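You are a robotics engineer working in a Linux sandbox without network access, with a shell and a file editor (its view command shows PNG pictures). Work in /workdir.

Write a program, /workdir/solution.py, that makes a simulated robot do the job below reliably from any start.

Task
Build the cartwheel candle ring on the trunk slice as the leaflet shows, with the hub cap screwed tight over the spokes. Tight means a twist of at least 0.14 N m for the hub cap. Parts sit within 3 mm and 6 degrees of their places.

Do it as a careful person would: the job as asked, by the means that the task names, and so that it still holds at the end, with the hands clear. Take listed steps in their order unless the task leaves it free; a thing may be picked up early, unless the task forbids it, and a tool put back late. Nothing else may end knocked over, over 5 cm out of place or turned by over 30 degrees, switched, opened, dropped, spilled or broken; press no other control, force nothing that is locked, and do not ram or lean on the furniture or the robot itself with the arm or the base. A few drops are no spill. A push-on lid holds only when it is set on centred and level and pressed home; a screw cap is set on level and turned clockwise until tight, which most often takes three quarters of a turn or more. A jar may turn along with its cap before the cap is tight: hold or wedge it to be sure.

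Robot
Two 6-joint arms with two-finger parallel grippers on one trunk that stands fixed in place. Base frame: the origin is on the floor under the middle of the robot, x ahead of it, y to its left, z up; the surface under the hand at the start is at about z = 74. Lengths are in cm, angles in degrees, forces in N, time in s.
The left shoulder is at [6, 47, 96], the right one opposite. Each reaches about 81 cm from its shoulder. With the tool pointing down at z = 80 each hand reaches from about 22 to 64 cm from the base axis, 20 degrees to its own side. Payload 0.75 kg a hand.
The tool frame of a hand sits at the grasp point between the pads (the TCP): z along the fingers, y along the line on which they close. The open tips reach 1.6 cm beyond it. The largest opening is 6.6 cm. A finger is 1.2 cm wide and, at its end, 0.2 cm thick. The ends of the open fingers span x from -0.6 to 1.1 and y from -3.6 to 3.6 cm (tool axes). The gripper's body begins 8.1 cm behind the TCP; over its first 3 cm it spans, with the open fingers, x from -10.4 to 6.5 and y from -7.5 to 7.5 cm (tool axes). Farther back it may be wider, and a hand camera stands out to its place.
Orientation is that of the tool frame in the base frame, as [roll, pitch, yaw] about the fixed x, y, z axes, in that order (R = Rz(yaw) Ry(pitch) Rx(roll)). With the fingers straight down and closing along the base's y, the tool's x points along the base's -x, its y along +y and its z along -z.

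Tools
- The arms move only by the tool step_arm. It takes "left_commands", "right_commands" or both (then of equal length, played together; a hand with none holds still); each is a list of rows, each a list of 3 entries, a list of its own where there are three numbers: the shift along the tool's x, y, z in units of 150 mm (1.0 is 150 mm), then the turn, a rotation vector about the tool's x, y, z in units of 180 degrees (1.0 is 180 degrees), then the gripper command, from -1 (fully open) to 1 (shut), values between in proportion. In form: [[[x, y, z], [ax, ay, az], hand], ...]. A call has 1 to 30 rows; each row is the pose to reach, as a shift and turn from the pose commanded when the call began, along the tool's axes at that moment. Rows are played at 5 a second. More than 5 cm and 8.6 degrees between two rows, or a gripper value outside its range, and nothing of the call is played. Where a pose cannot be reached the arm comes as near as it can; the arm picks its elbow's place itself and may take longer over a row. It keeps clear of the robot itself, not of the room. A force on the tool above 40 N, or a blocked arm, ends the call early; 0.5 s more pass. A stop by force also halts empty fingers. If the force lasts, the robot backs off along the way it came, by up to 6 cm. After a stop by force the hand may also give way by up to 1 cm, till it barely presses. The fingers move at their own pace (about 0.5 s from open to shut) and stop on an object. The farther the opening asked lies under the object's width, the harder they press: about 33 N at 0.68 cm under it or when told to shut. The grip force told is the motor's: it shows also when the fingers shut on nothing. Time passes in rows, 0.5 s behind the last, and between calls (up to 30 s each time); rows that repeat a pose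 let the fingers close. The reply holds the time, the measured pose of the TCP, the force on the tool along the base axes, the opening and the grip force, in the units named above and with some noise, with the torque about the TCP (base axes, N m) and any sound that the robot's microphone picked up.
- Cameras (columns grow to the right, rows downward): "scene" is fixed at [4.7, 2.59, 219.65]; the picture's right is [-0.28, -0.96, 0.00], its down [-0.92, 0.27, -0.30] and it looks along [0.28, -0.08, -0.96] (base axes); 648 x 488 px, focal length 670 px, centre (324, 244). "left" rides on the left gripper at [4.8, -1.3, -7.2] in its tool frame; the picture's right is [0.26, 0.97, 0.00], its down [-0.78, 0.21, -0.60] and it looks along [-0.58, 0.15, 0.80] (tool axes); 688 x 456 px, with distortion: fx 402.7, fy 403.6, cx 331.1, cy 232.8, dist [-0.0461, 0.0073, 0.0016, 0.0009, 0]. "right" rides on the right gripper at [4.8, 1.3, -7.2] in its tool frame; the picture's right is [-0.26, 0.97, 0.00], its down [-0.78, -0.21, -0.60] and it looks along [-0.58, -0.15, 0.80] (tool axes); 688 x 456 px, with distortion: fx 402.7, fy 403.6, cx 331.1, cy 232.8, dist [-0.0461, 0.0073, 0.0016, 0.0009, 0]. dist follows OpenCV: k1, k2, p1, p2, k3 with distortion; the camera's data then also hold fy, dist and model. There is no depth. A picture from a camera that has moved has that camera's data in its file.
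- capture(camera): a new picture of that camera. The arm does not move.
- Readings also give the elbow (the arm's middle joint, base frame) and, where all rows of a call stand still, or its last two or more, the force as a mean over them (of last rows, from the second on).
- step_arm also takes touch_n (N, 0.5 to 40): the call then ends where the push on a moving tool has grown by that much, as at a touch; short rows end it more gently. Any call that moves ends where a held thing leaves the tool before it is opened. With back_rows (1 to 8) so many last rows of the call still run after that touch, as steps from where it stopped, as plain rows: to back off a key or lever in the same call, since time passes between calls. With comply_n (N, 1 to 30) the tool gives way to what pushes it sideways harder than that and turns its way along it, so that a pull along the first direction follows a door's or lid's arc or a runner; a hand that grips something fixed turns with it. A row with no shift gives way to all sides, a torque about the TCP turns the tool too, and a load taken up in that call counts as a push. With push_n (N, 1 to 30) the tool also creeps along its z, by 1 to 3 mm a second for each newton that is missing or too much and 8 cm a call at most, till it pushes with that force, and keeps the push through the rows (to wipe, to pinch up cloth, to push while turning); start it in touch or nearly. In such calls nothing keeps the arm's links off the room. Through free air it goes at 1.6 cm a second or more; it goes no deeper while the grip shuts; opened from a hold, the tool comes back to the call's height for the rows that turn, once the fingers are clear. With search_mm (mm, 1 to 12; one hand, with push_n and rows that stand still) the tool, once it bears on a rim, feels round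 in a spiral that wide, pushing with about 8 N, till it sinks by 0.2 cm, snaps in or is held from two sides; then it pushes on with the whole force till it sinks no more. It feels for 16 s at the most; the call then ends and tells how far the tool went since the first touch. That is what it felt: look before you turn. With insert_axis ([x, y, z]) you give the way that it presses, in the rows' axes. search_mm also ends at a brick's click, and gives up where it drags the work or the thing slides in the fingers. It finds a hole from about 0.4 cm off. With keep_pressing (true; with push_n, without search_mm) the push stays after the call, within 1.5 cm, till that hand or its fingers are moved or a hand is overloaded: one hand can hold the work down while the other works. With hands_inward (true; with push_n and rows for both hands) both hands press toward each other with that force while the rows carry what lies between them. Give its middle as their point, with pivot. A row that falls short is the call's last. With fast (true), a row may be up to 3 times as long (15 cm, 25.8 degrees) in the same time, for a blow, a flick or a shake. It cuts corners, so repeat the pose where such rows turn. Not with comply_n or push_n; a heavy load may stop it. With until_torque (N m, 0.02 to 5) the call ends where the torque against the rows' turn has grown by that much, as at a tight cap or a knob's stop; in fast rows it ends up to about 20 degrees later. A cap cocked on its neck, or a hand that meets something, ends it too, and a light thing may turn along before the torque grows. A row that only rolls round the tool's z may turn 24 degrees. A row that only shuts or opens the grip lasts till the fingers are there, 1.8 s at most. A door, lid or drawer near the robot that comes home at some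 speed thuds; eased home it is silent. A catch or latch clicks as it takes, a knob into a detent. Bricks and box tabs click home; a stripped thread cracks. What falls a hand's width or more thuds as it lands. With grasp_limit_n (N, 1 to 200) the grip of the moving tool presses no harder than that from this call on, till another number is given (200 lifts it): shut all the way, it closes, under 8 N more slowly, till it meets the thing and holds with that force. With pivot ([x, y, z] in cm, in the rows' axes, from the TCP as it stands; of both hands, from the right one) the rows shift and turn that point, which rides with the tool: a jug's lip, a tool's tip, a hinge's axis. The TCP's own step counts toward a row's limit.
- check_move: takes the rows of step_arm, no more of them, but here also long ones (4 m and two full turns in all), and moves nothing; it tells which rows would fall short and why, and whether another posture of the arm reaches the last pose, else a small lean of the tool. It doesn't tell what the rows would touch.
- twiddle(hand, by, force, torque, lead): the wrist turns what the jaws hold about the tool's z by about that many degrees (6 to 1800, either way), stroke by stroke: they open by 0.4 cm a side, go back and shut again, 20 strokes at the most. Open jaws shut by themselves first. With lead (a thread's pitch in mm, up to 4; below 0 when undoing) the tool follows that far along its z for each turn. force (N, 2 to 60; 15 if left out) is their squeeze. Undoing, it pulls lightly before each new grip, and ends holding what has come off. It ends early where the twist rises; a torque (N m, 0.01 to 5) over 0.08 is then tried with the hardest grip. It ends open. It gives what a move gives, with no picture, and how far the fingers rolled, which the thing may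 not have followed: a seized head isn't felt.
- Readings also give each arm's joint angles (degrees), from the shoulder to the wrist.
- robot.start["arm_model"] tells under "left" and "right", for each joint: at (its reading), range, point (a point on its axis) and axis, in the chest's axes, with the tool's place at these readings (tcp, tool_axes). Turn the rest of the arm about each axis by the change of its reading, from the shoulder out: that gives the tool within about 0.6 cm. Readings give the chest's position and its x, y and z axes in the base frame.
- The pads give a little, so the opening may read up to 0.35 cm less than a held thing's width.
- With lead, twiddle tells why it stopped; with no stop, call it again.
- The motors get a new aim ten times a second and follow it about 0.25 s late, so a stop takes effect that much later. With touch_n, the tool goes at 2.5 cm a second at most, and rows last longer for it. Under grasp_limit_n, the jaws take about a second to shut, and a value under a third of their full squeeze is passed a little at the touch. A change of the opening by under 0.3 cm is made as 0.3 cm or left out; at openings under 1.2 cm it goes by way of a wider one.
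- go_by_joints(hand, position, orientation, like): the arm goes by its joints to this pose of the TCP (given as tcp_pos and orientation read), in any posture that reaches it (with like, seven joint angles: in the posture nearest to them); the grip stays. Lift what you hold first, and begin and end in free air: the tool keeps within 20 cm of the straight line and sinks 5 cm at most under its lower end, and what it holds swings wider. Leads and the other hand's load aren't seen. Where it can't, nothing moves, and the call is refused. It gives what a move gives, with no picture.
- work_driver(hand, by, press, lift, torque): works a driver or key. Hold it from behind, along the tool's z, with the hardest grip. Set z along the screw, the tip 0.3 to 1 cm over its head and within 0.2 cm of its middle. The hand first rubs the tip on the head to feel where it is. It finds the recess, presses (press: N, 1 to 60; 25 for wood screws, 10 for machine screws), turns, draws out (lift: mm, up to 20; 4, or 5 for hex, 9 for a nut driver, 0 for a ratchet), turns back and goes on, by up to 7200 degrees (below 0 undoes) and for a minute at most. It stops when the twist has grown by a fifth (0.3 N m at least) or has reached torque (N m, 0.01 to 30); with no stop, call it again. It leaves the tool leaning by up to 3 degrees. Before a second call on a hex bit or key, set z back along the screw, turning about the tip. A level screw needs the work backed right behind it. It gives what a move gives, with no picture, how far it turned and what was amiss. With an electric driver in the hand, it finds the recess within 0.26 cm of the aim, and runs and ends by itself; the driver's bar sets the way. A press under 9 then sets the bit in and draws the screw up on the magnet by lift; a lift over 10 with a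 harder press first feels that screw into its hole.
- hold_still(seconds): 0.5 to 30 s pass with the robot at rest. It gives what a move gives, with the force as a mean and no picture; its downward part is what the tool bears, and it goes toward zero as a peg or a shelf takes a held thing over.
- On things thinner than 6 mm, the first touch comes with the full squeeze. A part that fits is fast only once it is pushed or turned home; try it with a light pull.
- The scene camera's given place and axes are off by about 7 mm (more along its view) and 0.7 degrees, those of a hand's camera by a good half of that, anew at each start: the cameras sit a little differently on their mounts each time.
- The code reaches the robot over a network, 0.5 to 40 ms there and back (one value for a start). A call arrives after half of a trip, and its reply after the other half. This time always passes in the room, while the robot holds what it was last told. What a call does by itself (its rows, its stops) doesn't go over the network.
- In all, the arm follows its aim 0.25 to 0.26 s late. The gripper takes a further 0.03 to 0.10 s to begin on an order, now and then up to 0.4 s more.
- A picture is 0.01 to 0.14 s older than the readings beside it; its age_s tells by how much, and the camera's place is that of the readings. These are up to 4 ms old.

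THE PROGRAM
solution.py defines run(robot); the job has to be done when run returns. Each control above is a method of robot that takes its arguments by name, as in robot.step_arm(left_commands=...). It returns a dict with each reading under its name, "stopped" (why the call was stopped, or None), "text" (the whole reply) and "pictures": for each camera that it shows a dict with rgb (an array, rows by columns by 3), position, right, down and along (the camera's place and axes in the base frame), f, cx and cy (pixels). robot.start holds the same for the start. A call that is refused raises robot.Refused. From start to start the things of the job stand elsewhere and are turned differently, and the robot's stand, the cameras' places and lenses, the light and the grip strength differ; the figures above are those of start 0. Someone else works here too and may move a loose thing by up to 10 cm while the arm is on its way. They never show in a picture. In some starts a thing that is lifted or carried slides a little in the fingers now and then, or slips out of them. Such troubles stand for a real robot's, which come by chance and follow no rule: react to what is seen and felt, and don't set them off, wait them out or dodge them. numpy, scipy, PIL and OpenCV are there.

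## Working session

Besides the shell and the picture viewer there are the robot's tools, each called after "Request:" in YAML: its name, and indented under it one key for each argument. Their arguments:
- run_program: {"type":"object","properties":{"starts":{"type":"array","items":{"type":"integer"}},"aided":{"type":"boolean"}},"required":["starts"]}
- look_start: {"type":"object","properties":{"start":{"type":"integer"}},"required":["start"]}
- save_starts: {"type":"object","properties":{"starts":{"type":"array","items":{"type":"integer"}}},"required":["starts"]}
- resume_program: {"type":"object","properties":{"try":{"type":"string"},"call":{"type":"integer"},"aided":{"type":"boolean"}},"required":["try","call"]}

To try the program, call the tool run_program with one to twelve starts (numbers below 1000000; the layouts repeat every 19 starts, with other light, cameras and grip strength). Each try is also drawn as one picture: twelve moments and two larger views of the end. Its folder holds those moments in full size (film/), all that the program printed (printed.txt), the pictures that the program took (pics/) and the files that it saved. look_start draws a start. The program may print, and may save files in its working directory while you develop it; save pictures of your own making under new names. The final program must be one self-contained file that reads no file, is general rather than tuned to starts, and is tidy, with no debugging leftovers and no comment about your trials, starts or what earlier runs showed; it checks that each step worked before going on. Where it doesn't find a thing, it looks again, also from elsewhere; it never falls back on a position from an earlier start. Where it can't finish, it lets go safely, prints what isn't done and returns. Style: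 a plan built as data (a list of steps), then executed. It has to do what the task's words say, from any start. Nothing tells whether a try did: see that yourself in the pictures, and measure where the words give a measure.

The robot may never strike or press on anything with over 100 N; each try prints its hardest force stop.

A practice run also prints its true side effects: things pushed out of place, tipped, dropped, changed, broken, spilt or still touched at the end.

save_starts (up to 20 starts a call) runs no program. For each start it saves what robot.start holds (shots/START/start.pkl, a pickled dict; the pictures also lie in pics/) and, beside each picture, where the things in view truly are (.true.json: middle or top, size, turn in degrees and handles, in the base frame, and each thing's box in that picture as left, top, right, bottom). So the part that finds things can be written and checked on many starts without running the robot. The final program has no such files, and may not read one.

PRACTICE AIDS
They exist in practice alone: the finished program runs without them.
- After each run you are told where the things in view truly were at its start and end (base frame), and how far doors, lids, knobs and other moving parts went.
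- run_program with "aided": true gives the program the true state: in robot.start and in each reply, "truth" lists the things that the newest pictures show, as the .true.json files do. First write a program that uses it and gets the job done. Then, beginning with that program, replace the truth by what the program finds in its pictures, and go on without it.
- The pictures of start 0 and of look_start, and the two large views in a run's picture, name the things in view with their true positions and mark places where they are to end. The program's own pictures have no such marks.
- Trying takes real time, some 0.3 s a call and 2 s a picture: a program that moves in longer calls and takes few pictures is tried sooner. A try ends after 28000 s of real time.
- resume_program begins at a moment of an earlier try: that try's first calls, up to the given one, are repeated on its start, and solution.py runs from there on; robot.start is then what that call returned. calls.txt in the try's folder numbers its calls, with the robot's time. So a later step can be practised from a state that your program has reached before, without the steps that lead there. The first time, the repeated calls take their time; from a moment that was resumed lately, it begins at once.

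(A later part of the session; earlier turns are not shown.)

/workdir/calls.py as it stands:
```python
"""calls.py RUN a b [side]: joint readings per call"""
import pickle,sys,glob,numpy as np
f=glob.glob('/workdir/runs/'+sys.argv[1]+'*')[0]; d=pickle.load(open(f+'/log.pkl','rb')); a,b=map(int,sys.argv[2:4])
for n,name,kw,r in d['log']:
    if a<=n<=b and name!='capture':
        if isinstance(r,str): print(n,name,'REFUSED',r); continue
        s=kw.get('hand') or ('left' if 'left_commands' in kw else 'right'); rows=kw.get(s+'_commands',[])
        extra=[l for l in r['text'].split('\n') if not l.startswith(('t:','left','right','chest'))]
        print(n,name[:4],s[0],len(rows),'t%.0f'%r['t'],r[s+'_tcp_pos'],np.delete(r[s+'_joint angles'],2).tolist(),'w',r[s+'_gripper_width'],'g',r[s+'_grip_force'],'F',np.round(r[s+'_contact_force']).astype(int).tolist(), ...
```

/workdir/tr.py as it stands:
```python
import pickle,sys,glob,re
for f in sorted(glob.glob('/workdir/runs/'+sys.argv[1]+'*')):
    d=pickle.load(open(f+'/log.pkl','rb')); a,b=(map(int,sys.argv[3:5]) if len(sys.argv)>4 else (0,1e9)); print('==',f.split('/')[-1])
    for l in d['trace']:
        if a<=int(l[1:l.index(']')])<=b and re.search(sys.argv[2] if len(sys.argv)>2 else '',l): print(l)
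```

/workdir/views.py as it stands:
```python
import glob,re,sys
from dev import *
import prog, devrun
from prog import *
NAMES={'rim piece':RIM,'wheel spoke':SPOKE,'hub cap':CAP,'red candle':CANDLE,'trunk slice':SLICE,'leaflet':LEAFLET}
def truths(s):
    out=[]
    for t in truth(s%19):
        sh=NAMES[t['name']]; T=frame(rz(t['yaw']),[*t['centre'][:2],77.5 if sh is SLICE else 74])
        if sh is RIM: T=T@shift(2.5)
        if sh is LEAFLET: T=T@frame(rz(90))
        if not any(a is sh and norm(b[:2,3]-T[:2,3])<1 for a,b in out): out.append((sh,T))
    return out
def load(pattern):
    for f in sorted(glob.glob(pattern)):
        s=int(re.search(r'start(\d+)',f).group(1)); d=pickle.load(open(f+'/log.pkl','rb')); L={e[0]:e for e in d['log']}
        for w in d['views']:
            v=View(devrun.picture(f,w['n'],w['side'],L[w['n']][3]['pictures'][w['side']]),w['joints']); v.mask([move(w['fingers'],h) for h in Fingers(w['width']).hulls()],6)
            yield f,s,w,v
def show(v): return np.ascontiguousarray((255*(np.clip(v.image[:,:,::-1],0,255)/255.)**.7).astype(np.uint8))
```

Request:
run_program:
  starts: [39,48,52,49,56,57,59,61,63,45,51,54]

```text
start 39: the program ran to its end; ended at 866 s after 536 calls; force stops 0; side effects: none; picture: runs/028_start39/film.png
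truly, at the start (base frame, cm): trunk slice middle [44.7, 0.2, 77.5], turned -95.0 degrees; rim piece middle [32.5, 35.3, 76.0], turned -2.0 degrees; red candle middle [48.5, -40.5, 77.6], turned -51.0 degrees; rim piece middle [46.2, 34.1, 76.0], turned -6.0 degrees; red candle middle [40.7, -39.6, 77.6], turned -70.0 degrees; rim piece middle [63.0, 33.3, 76.0], turned -174.0 degrees; red candle middle [58.5, -26.6, 77.6], turned -63.0 degrees; wheel spoke middle [33.8, -22.2, 74.6], turned 143.0 degrees; wheel spoke middle [49.3, -48.9, 74.6], turned 73.0 degrees; wheel spoke middle [67.1, -21.6, 74.6], turned -94.0 degrees; wheel spoke middle [72.6, -32.5, 74.6], turned 65.0 degrees; wheel spoke middle [32.6, -46.6, 74.6], turned -134.0 degrees; wheel spoke middle [38.4, -33.4, 74.6], turned -2.0 degrees; hub cap middle [60.2, -47.1, 75.3], turned 169.0 degrees
truly, at the end (base frame, cm): trunk slice middle [41.3, -4.1, 77.5], turned -93.0 degrees; rim piece middle [50.6, -4.6, 79.4], turned -3.0 degrees; red candle middle [36.1, 6.6, 83.2], turned -42.0 degrees; rim piece middle [36.1, -11.9, 79.4], turned -123.0 degrees; red candle middle [53.2, -4.8, 83.2], turned -103.0 degrees; rim piece middle [37.2, 4.3, 79.4], turned 117.0 degrees; red candle middle [34.8, -14.0, 83.2], turned -30.0 degrees; wheel spoke middle [35.3, -7.1, 79.0], turned -154.0 degrees; wheel spoke middle [47.4, -1.1, 79.0], turned 27.0 degrees; wheel spoke middle [35.7, -0.3, 79.0], turned -34.0 degrees; wheel spoke middle [41.7, 2.7, 79.0], turned 87.0 degrees; wheel spoke middle [47.0, -7.8, 79.0], turned 147.0 degrees; wheel spoke middle [40.9, -10.8, 79.0], turned 86.0 degrees; hub cap middle [41.3, -4.1, 81.0], turned -150.0 degrees
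   [440] STOP stopped in row 15 (right hand): the torque grew by the amount asked; the commanded pose is now the measured one
   [449] STOP stopped in row 9 (right hand): the torque grew by the amount asked; the commanded pose is now the measured one
the candle ring is built
calls 536 pics 151 simt 866 real 870 cpu 61

start 48: the program ran to its end; ended at 1069 s after 670 calls; force stops 0; side effects: none; picture: runs/028_start48/film.png
truly, at the start (base frame, cm): trunk slice middle [52.3, 4.2, 77.5], turned -89.0 degrees; rim piece middle [32.5, 34.7, 76.0], turned -5.0 degrees; red candle middle [40.8, -24.0, 77.6], turned 63.0 degrees; rim piece middle [45.9, 38.3, 76.0], turned -7.0 degrees; red candle middle [36.6, -16.6, 77.6], turned -86.0 degrees; rim piece middle [62.6, 40.8, 76.0], turned 172.0 degrees; red candle middle [42.8, -31.7, 77.6], turned 56.0 degrees; wheel spoke middle [32.6, -25.9, 74.6], turned 42.0 degrees; wheel spoke middle [66.5, -23.4, 74.6], turned 160.0 degrees; wheel spoke middle [30.0, -4.2, 74.6], turned 54.0 degrees; wheel spoke middle [45.4, -14.8, 74.6], turned -179.0 degrees; wheel spoke middle [76.8, -37.4, 74.6], turned 142.0 degrees; wheel spoke middle [47.9, -44.7, 74.6], turned 46.0 degrees; hub cap middle [53.6, -22.1, 75.3], turned 106.0 degrees
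truly, at the end (base frame, cm): trunk slice middle [42.2, -2.4, 77.5], turned -90.0 degrees; rim piece middle [51.5, -2.4, 79.4], turned 0.0 degrees; red candle middle [36.3, -12.6, 83.2], turned 92.0 degrees; rim piece middle [37.5, -10.4, 79.4], turned -120.0 degrees; red candle middle [54.1, -2.4, 83.2], turned -104.0 degrees; rim piece middle [37.6, 5.7, 79.4], turned 120.0 degrees; red candle middle [36.3, 7.9, 83.2], turned 131.0 degrees; wheel spoke middle [42.1, -9.2, 79.0], turned 90.0 degrees; wheel spoke middle [48.1, 1.1, 79.0], turned -150.0 degrees; wheel spoke middle [48.1, -5.8, 79.0], turned -30.0 degrees; wheel spoke middle [36.4, -5.7, 79.0], turned 30.0 degrees; wheel spoke middle [42.2, 4.5, 79.0], turned 90.0 degrees; wheel spoke middle [36.4, 1.1, 79.0], turned 149.0 degrees; hub cap middle [42.2, -2.4, 81.0], turned 138.0 degrees
fit rim piece 2 of 3: the rim piece has slipped too far to reach its seat
fit spoke 4 of 6: the spoke is not to be made out in the fingers
fit spoke 4 of 6: the spoke has been moved
   [571] STOP stopped in row 14 (right hand): the torque grew by the amount asked; the commanded pose is now the measured one
   [580] STOP stopped in row 8 (right hand): the torque grew by the amount asked; the commanded pose is now the measured one
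the candle ring is built
calls 670 pics 187 simt 1069 real 1025 cpu 52

start 52: the program ran to its end; ended at 1274 s after 809 calls; force stops 0; side effects: none; picture: runs/028_start52/film.png
truly, at the start (base frame, cm): trunk slice middle [54.8, 6.2, 77.5], turned -88.0 degrees; rim piece middle [39.2, 37.9, 76.0], turned 11.0 degrees; red candle middle [34.6, -8.3, 77.6], turned 145.0 degrees; rim piece middle [52.8, 37.2, 76.0], turned -4.0 degrees; red candle middle [36.9, -16.1, 77.6], turned 86.0 degrees; rim piece middle [66.3, 36.3, 76.0], turned 170.0 degrees; red candle middle [43.8, -39.1, 77.6], turned -113.0 degrees; wheel spoke middle [34.1, 2.4, 74.6], turned 84.0 degrees; wheel spoke middle [44.7, -20.6, 74.6], turned 79.0 degrees; wheel spoke middle [47.1, -31.5, 74.6], turned 147.0 degrees; wheel spoke middle [39.0, -46.8, 74.6], turned -135.0 degrees; wheel spoke middle [54.6, -17.4, 74.6], turned -87.0 degrees; wheel spoke middle [35.5, -28.6, 74.6], turned -79.0 degrees; hub cap middle [57.8, -37.4, 75.3], turned -101.0 degrees
truly, at the end (base frame, cm): trunk slice middle [41.3, -3.0, 77.5], turned -79.0 degrees; rim piece middle [50.5, -1.1, 79.4], turned 11.0 degrees; red candle middle [52.9, -0.6, 83.2], turned -60.0 degrees; rim piece middle [38.4, -11.7, 79.4], turned -109.0 degrees; red candle middle [37.6, -14.1, 83.2], turned 87.0 degrees; rim piece middle [35.2, 4.0, 79.4], turned 131.0 degrees; red candle middle [33.5, 5.9, 83.2], turned -71.0 degrees; wheel spoke middle [46.4, 1.6, 79.0], turned 41.0 degrees; wheel spoke middle [36.3, -7.4, 79.0], turned 42.0 degrees; wheel spoke middle [42.7, -9.5, 79.0], turned -78.0 degrees; wheel spoke middle [47.7, -5.1, 79.0], turned 162.0 degrees; wheel spoke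 middle [40.0, 3.7, 79.0], turned -79.0 degrees; wheel spoke middle [35.0, -0.8, 79.0], turned 161.0 degrees; hub cap middle [41.3, -3.0, 81.0], turned -56.0 degrees
   [115] STOP stopped in row 11 (left hand): the held thing left the tool; the commanded pose is now the measured one
   [235] STOP stopped in row 8 (right hand): the held thing left the tool; the commanded pose is now the measured one
   [249] STOP stopped in row 8 (right hand): the held thing left the tool; the commanded pose is now the measured one
   [263] STOP stopped in row 10 (right hand): the held thing left the tool; the commanded pose is now the measured one
fit spoke 2 of 6: the spoke has been moved
fit spoke 2 of 6: the spoke is not to be made out in the fingers
fit spoke 2 of 6: the spoke is not to be made out in the fingers
fit spoke 5 of 6: the spoke is not to be made out in the fingers
   [694] STOP stopped in row 15 (right hand): the torque grew by the amount asked; the commanded pose is now the measured one
   [703] STOP stopped in row 7 (right hand): the torque grew by the amount asked; the commanded pose is now the measured one
the candle ring is built
calls 809 pics 219 simt 1274 real 1243 cpu 66

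start 49: the program ran to its end; ended at 917 s after 567 calls; force stops 0; side effects: none; picture: runs/028_start49/film.png
truly, at the start (base frame, cm): trunk slice middle [48.0, -10.0, 77.5], turned -90.0 degrees; rim piece middle [34.4, 24.3, 76.0], turned -1.0 degrees; red candle middle [50.5, -56.0, 77.6], turned -122.0 degrees; rim piece middle [45.2, 19.6, 76.0], turned 3.0 degrees; red candle middle [43.5, -41.4, 77.6], turned 85.0 degrees; rim piece middle [61.4, 25.9, 76.0], turned -174.0 degrees; red candle middle [47.0, -50.1, 77.6], turned 108.0 degrees; wheel spoke middle [32.1, -37.6, 74.6], turned 98.0 degrees; wheel spoke middle [29.6, -8.7, 74.6], turned -86.0 degrees; wheel spoke middle [36.5, -48.4, 74.6], turned -4.0 degrees; wheel spoke middle [68.7, -39.4, 74.6], turned -143.0 degrees; wheel spoke middle [63.4, -58.4, 74.6], turned 126.0 degrees; wheel spoke middle [54.4, -40.4, 74.6], turned -42.0 degrees; hub cap middle [40.4, -55.9, 75.3], turned -10.0 degrees
truly, at the end (base frame, cm): trunk slice middle [43.6, -3.2, 77.5], turned -83.0 degrees; rim piece middle [40.0, -11.8, 79.4], turned -113.0 degrees; red candle middle [36.5, 6.4, 83.2], turned -56.0 degrees; rim piece middle [52.8, -2.0, 79.4], turned 7.0 degrees; red candle middle [39.0, -14.1, 83.2], turned 123.0 degrees; rim piece middle [38.0, 4.3, 79.4], turned 127.0 degrees; red candle middle [55.4, -1.7, 83.2], turned -65.0 degrees; wheel spoke middle [37.5, -0.5, 79.0], turned -23.0 degrees; wheel spoke middle [42.8, 3.5, 79.0], turned -83.0 degrees; wheel spoke middle [44.5, -9.8, 79.0], turned 97.0 degrees; wheel spoke middle [49.0, 1.0, 79.0], turned -143.0 degrees; wheel spoke middle [49.8, -5.8, 79.0], turned 157.0 degrees; wheel spoke middle [38.3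, -7.2, 79.0], turned 37.0 degrees; hub cap middle [43.6, -3.2, 81.0], turned 65.0 degrees
   [131] STOP stopped in row 8 (left hand): the held thing left the tool; the commanded pose is now the measured one
   [144] STOP stopped in row 8 (left hand): the held thing left the tool; the commanded pose is now the measured one
   [473] STOP stopped in row 14 (right hand): the torque grew by the amount asked; the commanded pose is now the measured one
   [482] STOP stopped in row 4 (right hand): the torque grew by the amount asked; the commanded pose is now the measured one
the candle ring is built
calls 567 pics 156 simt 916 real 899 cpu 51

start 56: the program ran to its end; ended at 904 s after 572 calls; force stops 0; side effects: none; picture: runs/028_start56/film.png
truly, at the start (base frame, cm): trunk slice middle [46.1, 5.3, 77.5], turned -86.0 degrees; rim piece middle [27.0, 38.5, 76.0], turned 8.0 degrees; red candle middle [25.8, -13.5, 77.6], turned -130.0 degrees; rim piece middle [39.3, 37.0, 76.0], turned 5.0 degrees; red candle middle [53.6, -26.1, 77.6], turned 109.0 degrees; rim piece middle [60.3, 44.0, 76.0], turned -24.0 degrees; red candle middle [42.7, -34.0, 77.6], turned -16.0 degrees; wheel spoke middle [56.7, -15.9, 74.6], turned -169.0 degrees; wheel spoke middle [31.4, -37.7, 74.6], turned -144.0 degrees; wheel spoke middle [35.8, -17.1, 74.6], turned 132.0 degrees; wheel spoke middle [46.8, -17.8, 74.6], turned -108.0 degrees; wheel spoke middle [24.7, -25.3, 74.6], turned -53.0 degrees; wheel spoke middle [62.4, -26.1, 74.6], turned -157.0 degrees; hub cap middle [33.0, -28.1, 75.3], turned -169.0 degrees
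truly, at the end (base frame, cm): trunk slice middle [40.8, -1.2, 77.5], turned -90.0 degrees; rim piece middle [50.1, -1.2, 79.4], turned 0.0 degrees; red candle middle [34.9, -11.3, 83.2], turned -160.0 degrees; rim piece middle [36.2, 6.9, 79.4], turned 120.0 degrees; red candle middle [34.9, 9.1, 83.2], turned 155.0 degrees; rim piece middle [36.1, -9.2, 79.4], turned -120.0 degrees; red candle middle [52.7, -1.2, 83.2], turned 163.0 degrees; wheel spoke middle [46.6, -4.6, 79.0], turned 150.0 degrees; wheel spoke middle [40.9, 5.6, 79.0], turned 90.0 degrees; wheel spoke middle [40.8, -7.9, 79.0], turned -90.0 degrees; wheel spoke middle [34.9, -4.5, 79.0], turned -150.0 degrees; wheel spoke middle [46.7, 2.2, 79.0], turned -150.0 degrees; wheel spoke middle [34.9, 2.3, 79.0], turned -31.0 degrees; hub cap middle [40.8, -1.2, 80.9], turned -154.0 degrees
fit rim piece 1 of 3: the rim piece has been moved
fit spoke 6 of 6: the spoke has slipped too far to reach its seat
   [479] STOP stopped in row 16 (right hand): the torque grew by the amount asked; the commanded pose is now the measured one
   [488] STOP stopped in row 16 (right hand): the torque grew by the amount asked; the commanded pose is now the measured one
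the candle ring is built
calls 572 pics 165 simt 904 real 893 cpu 45

start 57: the program ran to its end; ended at 916 s after 567 calls; force stops 0; side effects: none; picture: runs/028_start57/film.png
truly, at the start (base frame, cm): trunk slice middle [44.0, -5.4, 77.5], turned 1.0 degrees; rim piece middle [28.2, 26.9, 76.0], turned -4.0 degrees; red candle middle [50.1, -55.9, 77.6], turned -132.0 degrees; rim piece middle [39.5, 25.2, 76.0], turned 0.0 degrees; red candle middle [39.6, -50.1, 77.6], turned -131.0 degrees; rim piece middle [54.8, 24.3, 76.0], turned 11.0 degrees; red candle middle [55.0, -26.7, 77.6], turned -114.0 degrees; wheel spoke middle [25.6, -27.0, 74.6], turned -175.0 degrees; wheel spoke middle [42.2, -30.7, 74.6], turned 91.0 degrees; wheel spoke middle [35.1, -36.8, 74.6], turned -110.0 degrees; wheel spoke middle [48.6, -34.7, 74.6], turned -112.0 degrees; wheel spoke middle [27.2, -39.5, 74.6], turned 55.0 degrees; wheel spoke middle [63.7, -47.2, 74.6], turned -1.0 degrees; hub cap middle [67.6, -37.3, 75.3], turned 157.0 degrees; leaflet middle [73.2, -0.8, 87.3], turned -88.0 degrees
truly, at the end (base frame, cm): trunk slice middle [37.8, -1.6, 77.5], turned 10.0 degrees; rim piece middle [30.7, -7.6, 79.4], turned -140.0 degrees; red candle middle [35.7, 10.2, 83.2], turned -94.0 degrees; rim piece middle [36.2, 7.6, 79.4], turned 100.0 degrees; red candle middle [49.0, -5.6, 83.2], turned -92.0 degrees; rim piece middle [46.6, -4.7, 79.4], turned -20.0 degrees; red candle middle [28.7, -9.2, 83.2], turned -71.0 degrees; wheel spoke middle [44.6, -0.3, 79.0], turned 10.0 degrees; wheel spoke middle [35.5, -8.0, 79.0], turned 70.0 degrees; wheel spoke middle [33.5, 3.7, 79.0], turned -50.0 degrees; wheel spoke middle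 [31.2, -2.8, 79.0], turned -170.0 degrees; wheel spoke middle [42.2, -6.6, 79.0], turned 130.0 degrees; wheel spoke middle [40.2, 4.9, 79.0], turned 71.0 degrees; hub cap middle [37.8, -1.6, 81.0], turned -164.0 degrees
   [457] STOP stopped in row 14 (right hand): the torque grew by the amount asked; the commanded pose is now the measured one
   [466] STOP stopped in row 5 (right hand): the torque grew by the amount asked; the commanded pose is now the measured one
the candle ring is built
calls 567 pics 155 simt 916 real 915 cpu 39

start 59: the program ran to its end; ended at 809 s after 513 calls; force stops 0; side effects: none; picture: runs/028_start59/film.png
truly, at the start (base frame, cm): trunk slice middle [38.0, 6.4, 77.5], turned 178.0 degrees; rim piece middle [27.4, 41.2, 76.0], turned -176.0 degrees; red candle middle [26.6, -20.2, 77.6], turned 134.0 degrees; rim piece middle [38.5, 39.5, 76.0], turned -3.0 degrees; red candle middle [51.0, -33.3, 77.6], turned -99.0 degrees; rim piece middle [53.8, 36.2, 76.0], turned -19.0 degrees; red candle middle [34.1, -28.7, 77.6], turned 142.0 degrees; wheel spoke middle [39.5, -13.8, 74.6], turned 9.0 degrees; wheel spoke middle [40.7, -36.2, 74.6], turned -168.0 degrees; wheel spoke middle [52.3, -14.7, 74.6], turned 151.0 degrees; wheel spoke middle [62.8, -37.7, 74.6], turned -122.0 degrees; wheel spoke middle [41.1, -23.6, 74.6], turned -16.0 degrees; wheel spoke middle [54.3, -28.4, 74.6], turned 168.0 degrees; hub cap middle [27.5, -46.0, 75.3], turned 6.0 degrees; leaflet middle [74.6, 10.3, 87.3], turned -87.0 degrees
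truly, at the end (base frame, cm): trunk slice middle [35.4, -0.1, 77.5], turned 180.0 degrees; rim piece middle [27.4, 4.6, 79.4], turned 150.0 degrees; red candle middle [35.4, -12.0, 83.2], turned 134.0 degrees; rim piece middle [43.5, 4.5, 79.4], turned 30.0 degrees; red candle middle [45.7, 5.8, 83.2], turned -39.0 degrees; rim piece middle [35.3, -9.4, 79.4], turned -90.0 degrees; red candle middle [25.2, 5.9, 83.2], turned -173.0 degrees; wheel spoke middle [32.0, -5.9, 79.0], turned 60.0 degrees; wheel spoke middle [32.1, 5.8, 79.0], turned -60.0 degrees; wheel spoke middle [28.7, 0.0, 79.0], turned 180.0 degrees; wheel spoke middle [38.8, -6.0, 79.0], turned -61.0 degrees; wheel spoke middle [38.8, 5.7, 79.0], turned 60.0 degrees; wheel spoke middle [42.1, -0.1, 79.0], turned 0.0 degrees; hub cap middle [35.4, -0.1, 81.0], turned 69.0 degrees
fit rim piece 2 of 3: the rim piece has been moved
   [414] STOP stopped in row 15 (right hand): the torque grew by the amount asked; the commanded pose is now the measured one
   [423] STOP stopped in row 4 (right hand): the torque grew by the amount asked; the commanded pose is now the measured one
the candle ring is built
calls 513 pics 149 simt 809 real 820 cpu 39

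start 61: the program ran to its end; ended at 1000 s after 604 calls; force stops 0; side effects: none; picture: runs/028_start61/film.png
truly, at the start (base frame, cm): trunk slice middle [52.4, 5.6, 77.5], turned -93.0 degrees; rim piece middle [34.1, 35.4, 76.0], turned 3.0 degrees; red candle middle [48.4, -34.1, 77.6], turned -173.0 degrees; rim piece middle [44.6, 39.3, 76.0], turned -2.0 degrees; red candle middle [51.0, -24.5, 77.6], turned -125.0 degrees; rim piece middle [65.9, 40.5, 76.0], turned -25.0 degrees; red candle middle [67.0, -40.2, 77.6], turned 67.0 degrees; wheel spoke middle [30.5, -7.1, 74.6], turned 103.0 degrees; wheel spoke middle [37.8, -18.7, 74.6], turned -79.0 degrees; wheel spoke middle [36.6, -33.8, 74.6], turned -33.0 degrees; wheel spoke middle [28.8, -26.9, 74.6], turned 102.0 degrees; wheel spoke middle [44.3, -17.7, 74.6], turned -126.0 degrees; wheel spoke middle [58.0, -18.5, 74.6], turned -99.0 degrees; hub cap middle [56.4, -37.3, 75.3], turned -85.0 degrees
truly, at the end (base frame, cm): trunk slice middle [42.9, -2.4, 77.5], turned -92.0 degrees; rim piece middle [38.5, 5.8, 79.4], turned 118.0 degrees; red candle middle [54.8, -2.6, 83.2], turned 19.0 degrees; rim piece middle [52.2, -2.6, 79.4], turned -2.0 degrees; red candle middle [36.7, -12.4, 83.2], turned -96.0 degrees; rim piece middle [38.0, -10.3, 79.4], turned -122.0 degrees; red candle middle [37.3, 8.1, 83.2], turned 125.0 degrees; wheel spoke middle [37.0, -5.6, 79.0], turned 28.0 degrees; wheel spoke middle [42.7, -9.1, 79.0], turned 88.0 degrees; wheel spoke middle [48.7, -5.9, 79.0], turned -31.0 degrees; wheel spoke middle [48.9, 0.9, 79.0], turned 29.0 degrees; wheel spoke middle [43.1, 4.5, 79.0], turned -91.0 degrees; wheel spoke middle [37.2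, 1.2, 79.0], turned 148.0 degrees; hub cap middle [42.9, -2.4, 81.0], turned -53.0 degrees
   [116] STOP stopped in row 9 (left hand): the held thing left the tool; the commanded pose is now the measured one
fit spoke 2 of 6: the spoke has been moved
fit spoke 5 of 6: the spoke has been moved
tighten the hub cap: the knob of the hub cap is not in the fingers
   [507] STOP stopped in row 16 (right hand): the torque grew by the amount asked; the commanded pose is now the measured one
   [516] STOP stopped in row 5 (right hand): the torque grew by the amount asked; the commanded pose is now the measured one
the candle ring is built
calls 604 pics 165 simt 1000 real 1023 cpu 49

start 63: the program ran to its end; ended at 845 s after 569 calls; force stops 0; side effects: none; picture: runs/028_start63/film.png
truly, at the start (base frame, cm): trunk slice middle [38.6, 5.6, 77.5], turned 179.0 degrees; rim piece middle [29.3, 37.9, 76.0], turned 1.0 degrees; red candle middle [29.4, -13.8, 77.6], turned -164.0 degrees; rim piece middle [41.0, 40.9, 76.0], turned 4.0 degrees; red candle middle [56.5, -28.9, 77.6], turned -34.0 degrees; rim piece middle [56.6, 45.1, 76.0], turned 13.0 degrees; red candle middle [66.3, -32.3, 77.6], turned -46.0 degrees; wheel spoke middle [34.3, -19.9, 74.6], turned -83.0 degrees; wheel spoke middle [26.5, -23.3, 74.6], turned 133.0 degrees; wheel spoke middle [39.1, -43.3, 74.6], turned 7.0 degrees; wheel spoke middle [31.1, -33.9, 74.6], turned -127.0 degrees; wheel spoke middle [63.8, -46.8, 74.6], turned -156.0 degrees; wheel spoke middle [42.5, -20.0, 74.6], turned 65.0 degrees; hub cap middle [50.9, -18.2, 75.3], turned 0.0 degrees; leaflet middle [73.7, 5.1, 87.3], turned -85.0 degrees
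truly, at the end (base frame, cm): trunk slice middle [36.1, -1.3, 77.5], turned -179.0 degrees; rim piece middle [44.1, 3.6, 79.4], turned 31.0 degrees; red candle middle [36.6, -13.1, 83.2], turned -178.0 degrees; rim piece middle [28.0, 3.2, 79.4], turned 151.0 degrees; red candle middle [25.8, 4.4, 83.2], turned 14.0 degrees; rim piece middle [36.4, -10.5, 79.4], turned -88.0 degrees; red candle middle [46.2, 4.9, 83.2], turned 5.0 degrees; wheel spoke middle [33.0, -7.2, 79.0], turned -118.0 degrees; wheel spoke middle [39.4, 4.8, 79.0], turned 61.0 degrees; wheel spoke middle [29.4, -1.5, 79.0], turned 2.0 degrees; wheel spoke middle [43.0, -1.1, 79.0], turned 1.0 degrees; wheel spoke middle [32.7, 4.5, 79.0], turned -59.0 degrees; wheel spoke middle [39.7, -7.0, 79.0], turned 121.0 degrees; hub cap middle [36.1, -1.3, 80.9], turned 32.0 degrees
fit rim piece 1 of 3: the rim piece does not sit right
fit rim piece 3 of 3: the rim piece lies elsewhere now
fit spoke 1 of 6: the candle lies elsewhere now
   [472] STOP stopped in row 15 (right hand): the torque grew by the amount asked; the commanded pose is now the measured one
   [481] STOP stopped in row 16 (right hand): the torque grew by the amount asked; the commanded pose is now the measured one
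the candle ring is built
calls 569 pics 175 simt 845 real 829 cpu 48

start 45: the program ran to its end; ended at 901 s after 569 calls; force stops 0; side effects: none; picture: runs/028_start45/film.png
truly, at the start (base frame, cm): trunk slice middle [41.9, -6.7, 77.5], turned -16.0 degrees; rim piece middle [27.5, 29.3, 76.0], turned 1.0 degrees; red candle middle [26.5, -29.1, 77.6], turned -23.0 degrees; rim piece middle [39.1, 28.0, 76.0], turned -8.0 degrees; red candle middle [58.6, -29.2, 77.6], turned 7.0 degrees; rim piece middle [57.3, 28.7, 76.0], turned -25.0 degrees; red candle middle [23.8, -34.2, 77.6], turned 172.0 degrees; wheel spoke middle [28.6, -47.4, 74.6], turned -98.0 degrees; wheel spoke middle [39.6, -29.8, 74.6], turned -178.0 degrees; wheel spoke middle [32.5, -41.9, 74.6], turned -86.0 degrees; wheel spoke middle [44.0, -47.9, 74.6], turned -2.0 degrees; wheel spoke middle [48.6, -37.0, 74.6], turned -43.0 degrees; wheel spoke middle [67.6, -33.8, 74.6], turned 16.0 degrees; hub cap middle [67.8, -44.1, 75.3], turned -136.0 degrees; leaflet middle [75.5, -8.3, 87.3], turned -92.0 degrees
truly, at the end (base frame, cm): trunk slice middle [37.7, -0.1, 77.5], turned -7.0 degrees; rim piece middle [45.2, -5.6, 79.4], turned -37.0 degrees; red candle middle [26.8, -4.9, 83.2], turned 0.0 degrees; rim piece middle [38.7, 9.2, 79.4], turned 83.0 degrees; red candle middle [47.2, -7.2, 83.2], turned 28.0 degrees; rim piece middle [29.1, -3.8, 79.4], turned -157.0 degrees; red candle middle [39.1, 11.7, 83.2], turned 60.0 degrees; wheel spoke middle [44.5, -0.8, 79.0], turned -7.0 degrees; wheel spoke middle [33.7, -5.5, 79.0], turned -127.0 degrees; wheel spoke middle [35.0, 6.2, 79.0], turned -67.0 degrees; wheel spoke middle [31.0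, 0.7, 79.0], turned -6.0 degrees; wheel spoke middle [40.3, -6.3, 79.0], turned 114.0 degrees; wheel spoke middle [41.7, 5.4, 79.0], turned 54.0 degrees; hub cap middle [37.7, -0.1, 81.0], turned -92.0 degrees
   [121] STOP stopped in row 10 (left hand): the held thing left the tool; the commanded pose is now the measured one
   [144] STOP stopped in row 6 (left hand): the held thing left the tool; the commanded pose is now the measured one
fit rim piece 3 of 3: the left arm was stopped: stopped in row 6 (left hand): the held thing left the tool; the commanded pose is now the measured one
tighten the hub cap: the knob of the hub cap is not in the fingers
   [474] STOP stopped in row 16 (right hand): the torque grew by the amount asked; the commanded pose is now the measured one
   [483] STOP stopped in row 4 (right hand): the torque grew by the amount asked; the commanded pose is now the measured one
the candle ring is built
calls 569 pics 160 simt 901 real 908 cpu 49

start 51: the program ran to its end; ended at 793 s after 523 calls; force stops 0; side effects: none; picture: runs/028_start51/film.png
truly, at the start (base frame, cm): trunk slice middle [49.4, 3.6, 77.5], turned -77.0 degrees; rim piece middle [31.8, 40.3, 76.0], turned -1.0 degrees; red candle middle [43.5, -21.6, 77.6], turned 159.0 degrees; rim piece middle [45.4, 36.6, 76.0], turned -1.0 degrees; red candle middle [52.0, -18.3, 77.6], turned 24.0 degrees; rim piece middle [60.1, 41.9, 76.0], turned -172.0 degrees; red candle middle [29.9, -38.3, 77.6], turned -124.0 degrees; wheel spoke middle [31.3, -30.0, 74.6], turned -84.0 degrees; wheel spoke middle [53.9, -25.5, 74.6], turned 30.0 degrees; wheel spoke middle [43.1, -32.2, 74.6], turned 61.0 degrees; wheel spoke middle [27.8, -15.7, 74.6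], turned 90.0 degrees; wheel spoke middle [56.3, -37.8, 74.6], turned 169.0 degrees; wheel spoke middle [67.1, -22.7, 74.6], turned -171.0 degrees; hub cap middle [42.0, -44.9, 75.3], turned -22.0 degrees
truly, at the end (base frame, cm): trunk slice middle [40.2, -2.9, 77.5], turned -83.0 degrees; rim piece middle [49.5, -1.7, 79.4], turned 7.0 degrees; red candle middle [33.1, 6.6, 83.2], turned -168.0 degrees; rim piece middle [36.6, -11.5, 79.4], turned -113.0 degrees; red candle middle [35.6, -13.9, 83.2], turned 45.0 degrees; rim piece middle [34.6, 4.5, 79.4], turned 127.0 degrees; red candle middle [52.0, -1.4, 83.2], turned 122.0 degrees; wheel spoke middle [34.0, -0.2, 79.0], turned 157.0 degrees; wheel spoke middle [45.7, 1.2, 79.0], turned 37.0 degrees; wheel spoke middle [41.0, -9.7, 79.0], turned 97.0 degrees; wheel spoke middle [34.9, -7.0, 79.0], turned 37.0 degrees; wheel spoke middle [46.4, -5.5, 79.0], turned 158.0 degrees; wheel spoke middle [39.4, 3.9, 79.0], turned -83.0 degrees; hub cap middle [40.2, -2.9, 81.0], turned 21.0 degrees
fit spoke 1 of 6: the spoke has been moved
   [156] STOP stopped in row 6 (right hand): the held thing left the tool; the commanded pose is now the measured one
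fit spoke 1 of 6: the right arm was stopped: stopped in row 6 (right hand): the held thing left the tool; the commanded pose is now the measured one
   [424] STOP stopped in row 15 (right hand): the torque grew by the amount asked; the commanded pose is now the measured one
   [433] STOP stopped in row 19 (right hand): the torque grew by the amount asked; the commanded pose is now the measured one
the candle ring is built
calls 523 pics 153 simt 793 real 788 cpu 43

start 54: the program ran to its end; ended at 847 s after 537 calls; force stops 0; side effects: none; picture: runs/028_start54/film.png
truly, at the start (base frame, cm): trunk slice middle [47.1, 1.9, 77.5], turned -91.0 degrees; rim piece middle [27.8, 34.7, 76.0], turned -3.0 degrees; red candle middle [38.3, -49.7, 77.6], turned 178.0 degrees; rim piece middle [39.2, 33.1, 76.0], turned 0.0 degrees; red candle middle [37.0, -19.4, 77.6], turned 83.0 degrees; rim piece middle [52.0, 32.4, 76.0], turned 9.0 degrees; red candle middle [74.0, -23.8, 77.6], turned 145.0 degrees; wheel spoke middle [29.1, -35.6, 74.6], turned -84.0 degrees; wheel spoke middle [25.8, -19.5, 74.6], turned 74.0 degrees; wheel spoke middle [32.1, -53.7, 74.6], turned -127.0 degrees; wheel spoke middle [57.4, -27.4, 74.6], turned -66.0 degrees; wheel spoke middle [40.7, -35.3, 74.6], turned 2.0 degrees; wheel spoke middle [56.8, -49.5, 74.6], turned 101.0 degrees; hub cap middle [60.2, -39.6, 75.3], turned -172.0 degrees; leaflet middle [75.3, 1.4, 87.3], turned -89.0 degrees
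truly, at the end (base frame, cm): trunk slice middle [44.0, -4.7, 77.5], turned -88.0 degrees; rim piece middle [53.3, -4.3, 79.4], turned 2.0 degrees; red candle middle [38.5, -15.1, 83.2], turned -135.0 degrees; rim piece middle [39.6, -12.8, 79.4], turned -118.0 degrees; red candle middle [37.7, 5.4, 83.2], turned 119.0 degrees; rim piece middle [39.0, 3.2, 79.4], turned 122.0 degrees; red candle middle [55.9, -4.2, 83.2], turned 133.0 degrees; wheel spoke middle [38.0, -1.5, 79.0], turned 152.0 degrees; wheel spoke middle [49.8, -1.1, 79.0], turned -148.0 degrees; wheel spoke middle [44.2, -11.4, 79.0], turned 92.0 degrees; wheel spoke middle [38.3, -8.2, 79.0], turned 32.0 degrees; wheel spoke middle [50.0, -7.8, 79.0], turned 152.0 degrees; hub cap middle [44.0, -4.7, 81.0], turned -136.0 degrees
fit rim piece 3 of 3: the rim piece has been moved
fit spoke 5 of 6: the spoke is not to be made out in the fingers
   [442] STOP stopped in row 16 (right hand): the torque grew by the amount asked; the commanded pose is now the measured one
   [451] STOP stopped in row 4 (right hand): the torque grew by the amount asked; the commanded pose is now the measured one
the candle ring is built
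calls 537 pics 158 simt 847 real 814 cpu 47
```

```bash
cd /workdir && rm -rf tmp/src_028 && cp -r src tmp/src_028 && for s in 48 52 54; do python3 tr.py 028_start$s '' | grep -B9 'not to be made out' | grep -v 'settled\|wheel by' | cut -c1-110 | tail -24; echo; done
```

```text
[382]  insert at 57
[384]   load 1 w 1.09 (-0.01 0.00 0.00|-0.0 1.1 0.0) score 0.33/16
[387]     gap -0.05 0.27 1.42 | -0.05 0.23 1.41 F 4
[389]     gap -0.01 0.21 1.41 | -0.01 0.21 1.40 F 4
[391]     gap 0.03 0.23 1.32 | 0.03 0.27 1.33 F 3
[392]     gap 0.02 0.01 0.70 | 0.02 0.04 0.70 F 4
[393]   load 1 w 1.09 (0.02 -0.00 0.00|-0.0 -4.2 0.0) score 0.38/18
[393]     gap 0.05 0.01 0.52 | 0.02 0.03 1.21 F 4
[395] FAIL the spoke is not to be made out in the fingers

[371]     gap -0.06 0.01 1.57 | -0.06 0.04 1.55 F 4
[372]     gap -0.02 -0.04 0.68 | -0.02 -0.01 0.67 F 4
[373] FAIL the spoke is not to be made out in the fingers
--
[387] checkpoint spoke 4 t 573
[387] pick spoke right [ 37. -29.] tilt 0 cost 2.3 open 3.0 
[391]     thing (0.05 0.23 0.24|0.0 0.0 -0.5) dz 0.24 score 0.44
[398]  insert at 53
[403]     gap -0.15 0.03 1.51 | -0.15 0.06 1.49 F 3
[405]     gap -0.06 0.04 1.51 | -0.06 0.12 1.52 F 3
[407]     gap -0.15 0.14 1.40 | -0.15 0.08 1.35 F 4
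[408]     gap -0.09 0.08 0.84 | -0.09 0.04 0.81 F 4
[409] FAIL the spoke is not to be made out in the fingers
--
[533]     gap -0.08 -0.12 0.82 | -0.08 -0.18 0.79 F 6
[534]   load 4 w 1.08 (-0.09 0.01 -0.07|-0.0 -7.7 0.1) score 0.40/18
[534]     gap 0.12 -0.11 0.59 | 0.04 -0.18 1.80 F 6
[536]   load 2 w 1.08 (0.09 0.00 0.03|0.0 -0.0 0.2) score 0.37/17
[536]   wheel True (0.01 0.03 -0.00|0.0 -0.0 0.1) score 0.27/58
[537]     gap -0.01 0.07 1.60 | -0.01 0.08 1.57 F 1
[539]     gap -0.03 -0.29 1.35 | -0.03 -0.26 1.31 F 4
[541]     gap -0.11 -0.29 1.36 | -0.11 -0.31 1.29 F 4
[542]     gap -0.13 -0.04 0.56 | -0.13 -0.06 0.47 F 3
[543] FAIL the spoke is not to be made out in the fingers

[293]     gap -0.02 0.02 0.78 | -0.02 0.00 0.79 F 4
[294]     gap -0.04 -0.01 0.78 | -0.04 0.01 0.80 F 4
[295]     gap -0.02 0.00 0.04 | -0.02 0.01 0.07 F 11
[300]  seated True (0.07 0.07 0.16|-0.9 -1.1 0.1) score 0.47/31
[300] checkpoint spoke 7 t 449
[300] pick spoke right [ 33. -53.] tilt 16 cost 6.1 open 3.0 
[304]     thing (-0.08 0.08 0.21|0.0 0.0 1.4) dz 0.17 score 0.64
[310]  insert at 62
[312] FAIL the spoke is not to be made out in the fingers
```

```bash
cd /workdir && python3 tr.py 028_start63 '' | grep -B16 -A12 'does not sit' | cut -c1-120; for s in 61 45; do python3 tr.py 028_start$s '' | grep -B8 -A6 'knob' | cut -c1-120; done
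```

```text
[62] checkpoint rim piece 0 t 82
[62] pick rim piece left [32. 38.] tilt 0 cost 2.1 open 4.8 
[66]     thing (-0.02 0.03 0.11|0.0 0.0 -0.0) dz 0.10 score 0.41
[69]     settled (0.06 0.09 -0.03|-0.0 0.1 -0.0)
[72]   load 2 w 2.92 (-0.03 0.04 -0.06|0.3 -0.2 0.0) score 0.44/47
[72]  insert at 52
[74]   wheel by colour True
[76]   wheel by colour True
[77]     gap 0.02 -0.10 2.17 | 0.03 -0.10 2.18 F 3
[78]     gap -0.00 0.00 1.16 | -0.01 0.00 1.19 F 2
[79]     gap -0.00 0.00 1.16 | -0.01 0.00 1.19 F 2
[80]     gap 0.06 -0.06 0.01 | 0.07 -0.06 -0.03 F 6
[85]   wheel False (-0.00 0.00 0.00|0.0 0.0 -0.0) score 0.21/9
[87]   wheel True (-1.34 2.79 -0.00|-0.0 -0.0 -3.4) score 0.54/167
[87] wheel at [  39.11    6.57   77.23 -179.58]
[91]  seated False (0.05 -0.01 0.10|-0.2 0.9 0.4) score 0.04/7
[91] FAIL the rim piece does not sit right
[91] recover
[94] wheel at [  39.17    6.55   77.24 -179.66]
[94] HUNT rim piece [46.95 14.58 77.26]
[106]  seated False (0.18 -0.01 0.36|-0.4 0.6 0.9) score 0.07/15
[106] HUNT fallen [47.64 15.86 77.14] lean 0
[106] HUNT missing False
[106] checkpoint rim piece 0 t 141
[106] pick rim piece left [48. 16.] tilt 0 cost 1.1 open 4.8 
[110]     thing (0.02 -0.08 0.04|-0.0 -0.7 -0.4) dz 3.44 score 0.35
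[111]     settled (-0.00 0.08 -0.01|0.0 0.2 -0.2)
[114]   load 2 w 2.85 (0.04 0.04 -0.03|0.0 -0.1 0.4) score 0.34/20
[114]  insert at 55
[447]  insert at 57
[452]     gap -0.09 -0.01 1.41 F 3
[454]     gap -0.06 -0.05 1.42 F 2
[455]     gap -0.11 0.07 0.63 F 2
[456]     gap -0.14 0.06 0.66 F 2
[457]     gap -0.06 0.06 0.40 F 10
[462]   wheel True (-0.01 0.02 -0.03|0.0 0.0 0.0) score 0.27/232
[462]  seated True (-0.02 0.00 -0.04|-0.0 -0.3 0.0) score 0.30/21
[466] FAIL the knob of the hub cap is not in the fingers
[466] recover
[470] wheel at [42.71 -2.84 77.11 27.94]
[475]   roll 12 True q6 159 w 3.10
[483]   roll 12 True q6 159 w 3.14
[491]   roll 12 True q6 160 w 3.06
[499]   roll 12 True q6 160 w 3.12
[419]     gap -0.03 0.20 1.25 F 3
[421]     gap -0.11 -0.00 1.17 F 1
[422]     gap -0.03 -0.04 0.85 F 3
[423]     gap -0.03 -0.04 0.85 F 3
[424]     gap 0.04 -0.03 0.39 F 11
[429]   wheel True (0.01 -0.01 -0.05|0.0 -0.0 0.0) score 0.27/241
[429]  seated True (0.00 -0.02 -0.03|-0.2 -0.2 -0.0) score 0.30/22
[431]   wheel True (-0.02 -0.02 0.01|0.0 -0.0 -0.1) score 0.30/136
[433] FAIL the knob of the hub cap is not in the fingers
[433] recover
[437] wheel at [  37.78    0.19   77.18 -126.31]
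[439]   wheel True (-0.00 0.01 0.01|0.1 0.0 -0.1) score 0.30/138
[442]   roll 12 True q6 159 w 3.14
[450]   roll 12 True q6 159 w 3.06
[458]   roll 12 True q6 159 w 3.12
```

```bash
cd /workdir && python3 calls.py 028_start61 462 467 | cut -c1-130; python3 calls.py 028_start45 430 434 | cut -c1-130; python3 ov.py 028_start63 74 76 79 85 && cp tmp/a.png tmp/b.png && python3 ov.py 028_start52 371 373 409 534 543 2>/dev/null || python3 ov.py 028_start52 373 409 534 543
```

```text
463 step r 23 t736 [42.48, -1.94, 85.7] [49.8, 53.3, 43.5, 3.6, 81.6, -160.1] w 6.59 g 0.1 F [-5, -6, 1] 
465 step r 9 t738 [42.48, -1.82, 82.83] [49.9, 54.5, 46.6, 3.6, 76.7, -159.7] w 6.59 g 0.1 F [4, 4, 4] 
466 step r 3 t740 [42.22, -1.87, 82.47] [50.0, 54.5, 47.3, 3.7, 76.4, -159.7] w 5.44 g 20.7 F [-12, -15, 0] 
467 step r 3 t741 [42.19, -1.91, 82.47] [50.0, 54.6, 47.2, 3.7, 76.6, -159.7] w 6.43 g 0.1 F [-12, -14, 0] 
430 step r 23 t655 [37.9, -0.39, 85.17] [55.8, 52.0, 46.8, -0.6, 82.5, -160.2] w 6.59 g 0.1 F [3, 4, 4] 
432 step r 10 t658 [37.83, -0.45, 82.25] [55.7, 53.5, 49.6, -0.3, 78.2, -160.0] w 6.59 g 0.0 F [1, 2, 4] 
433 step r 3 t660 [37.79, -0.58, 81.9] [55.7, 53.9, 49.6, -0.3, 78.4, -160.1] w 5.52 g 22.1 F [2, 3, 4] 
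434 step r 3 t662 [37.78, -0.55, 81.92] [55.7, 53.9, 49.5, -0.2, 78.4, -160.1] w 6.53 g 0.0 F [5, 10, 1] 
```

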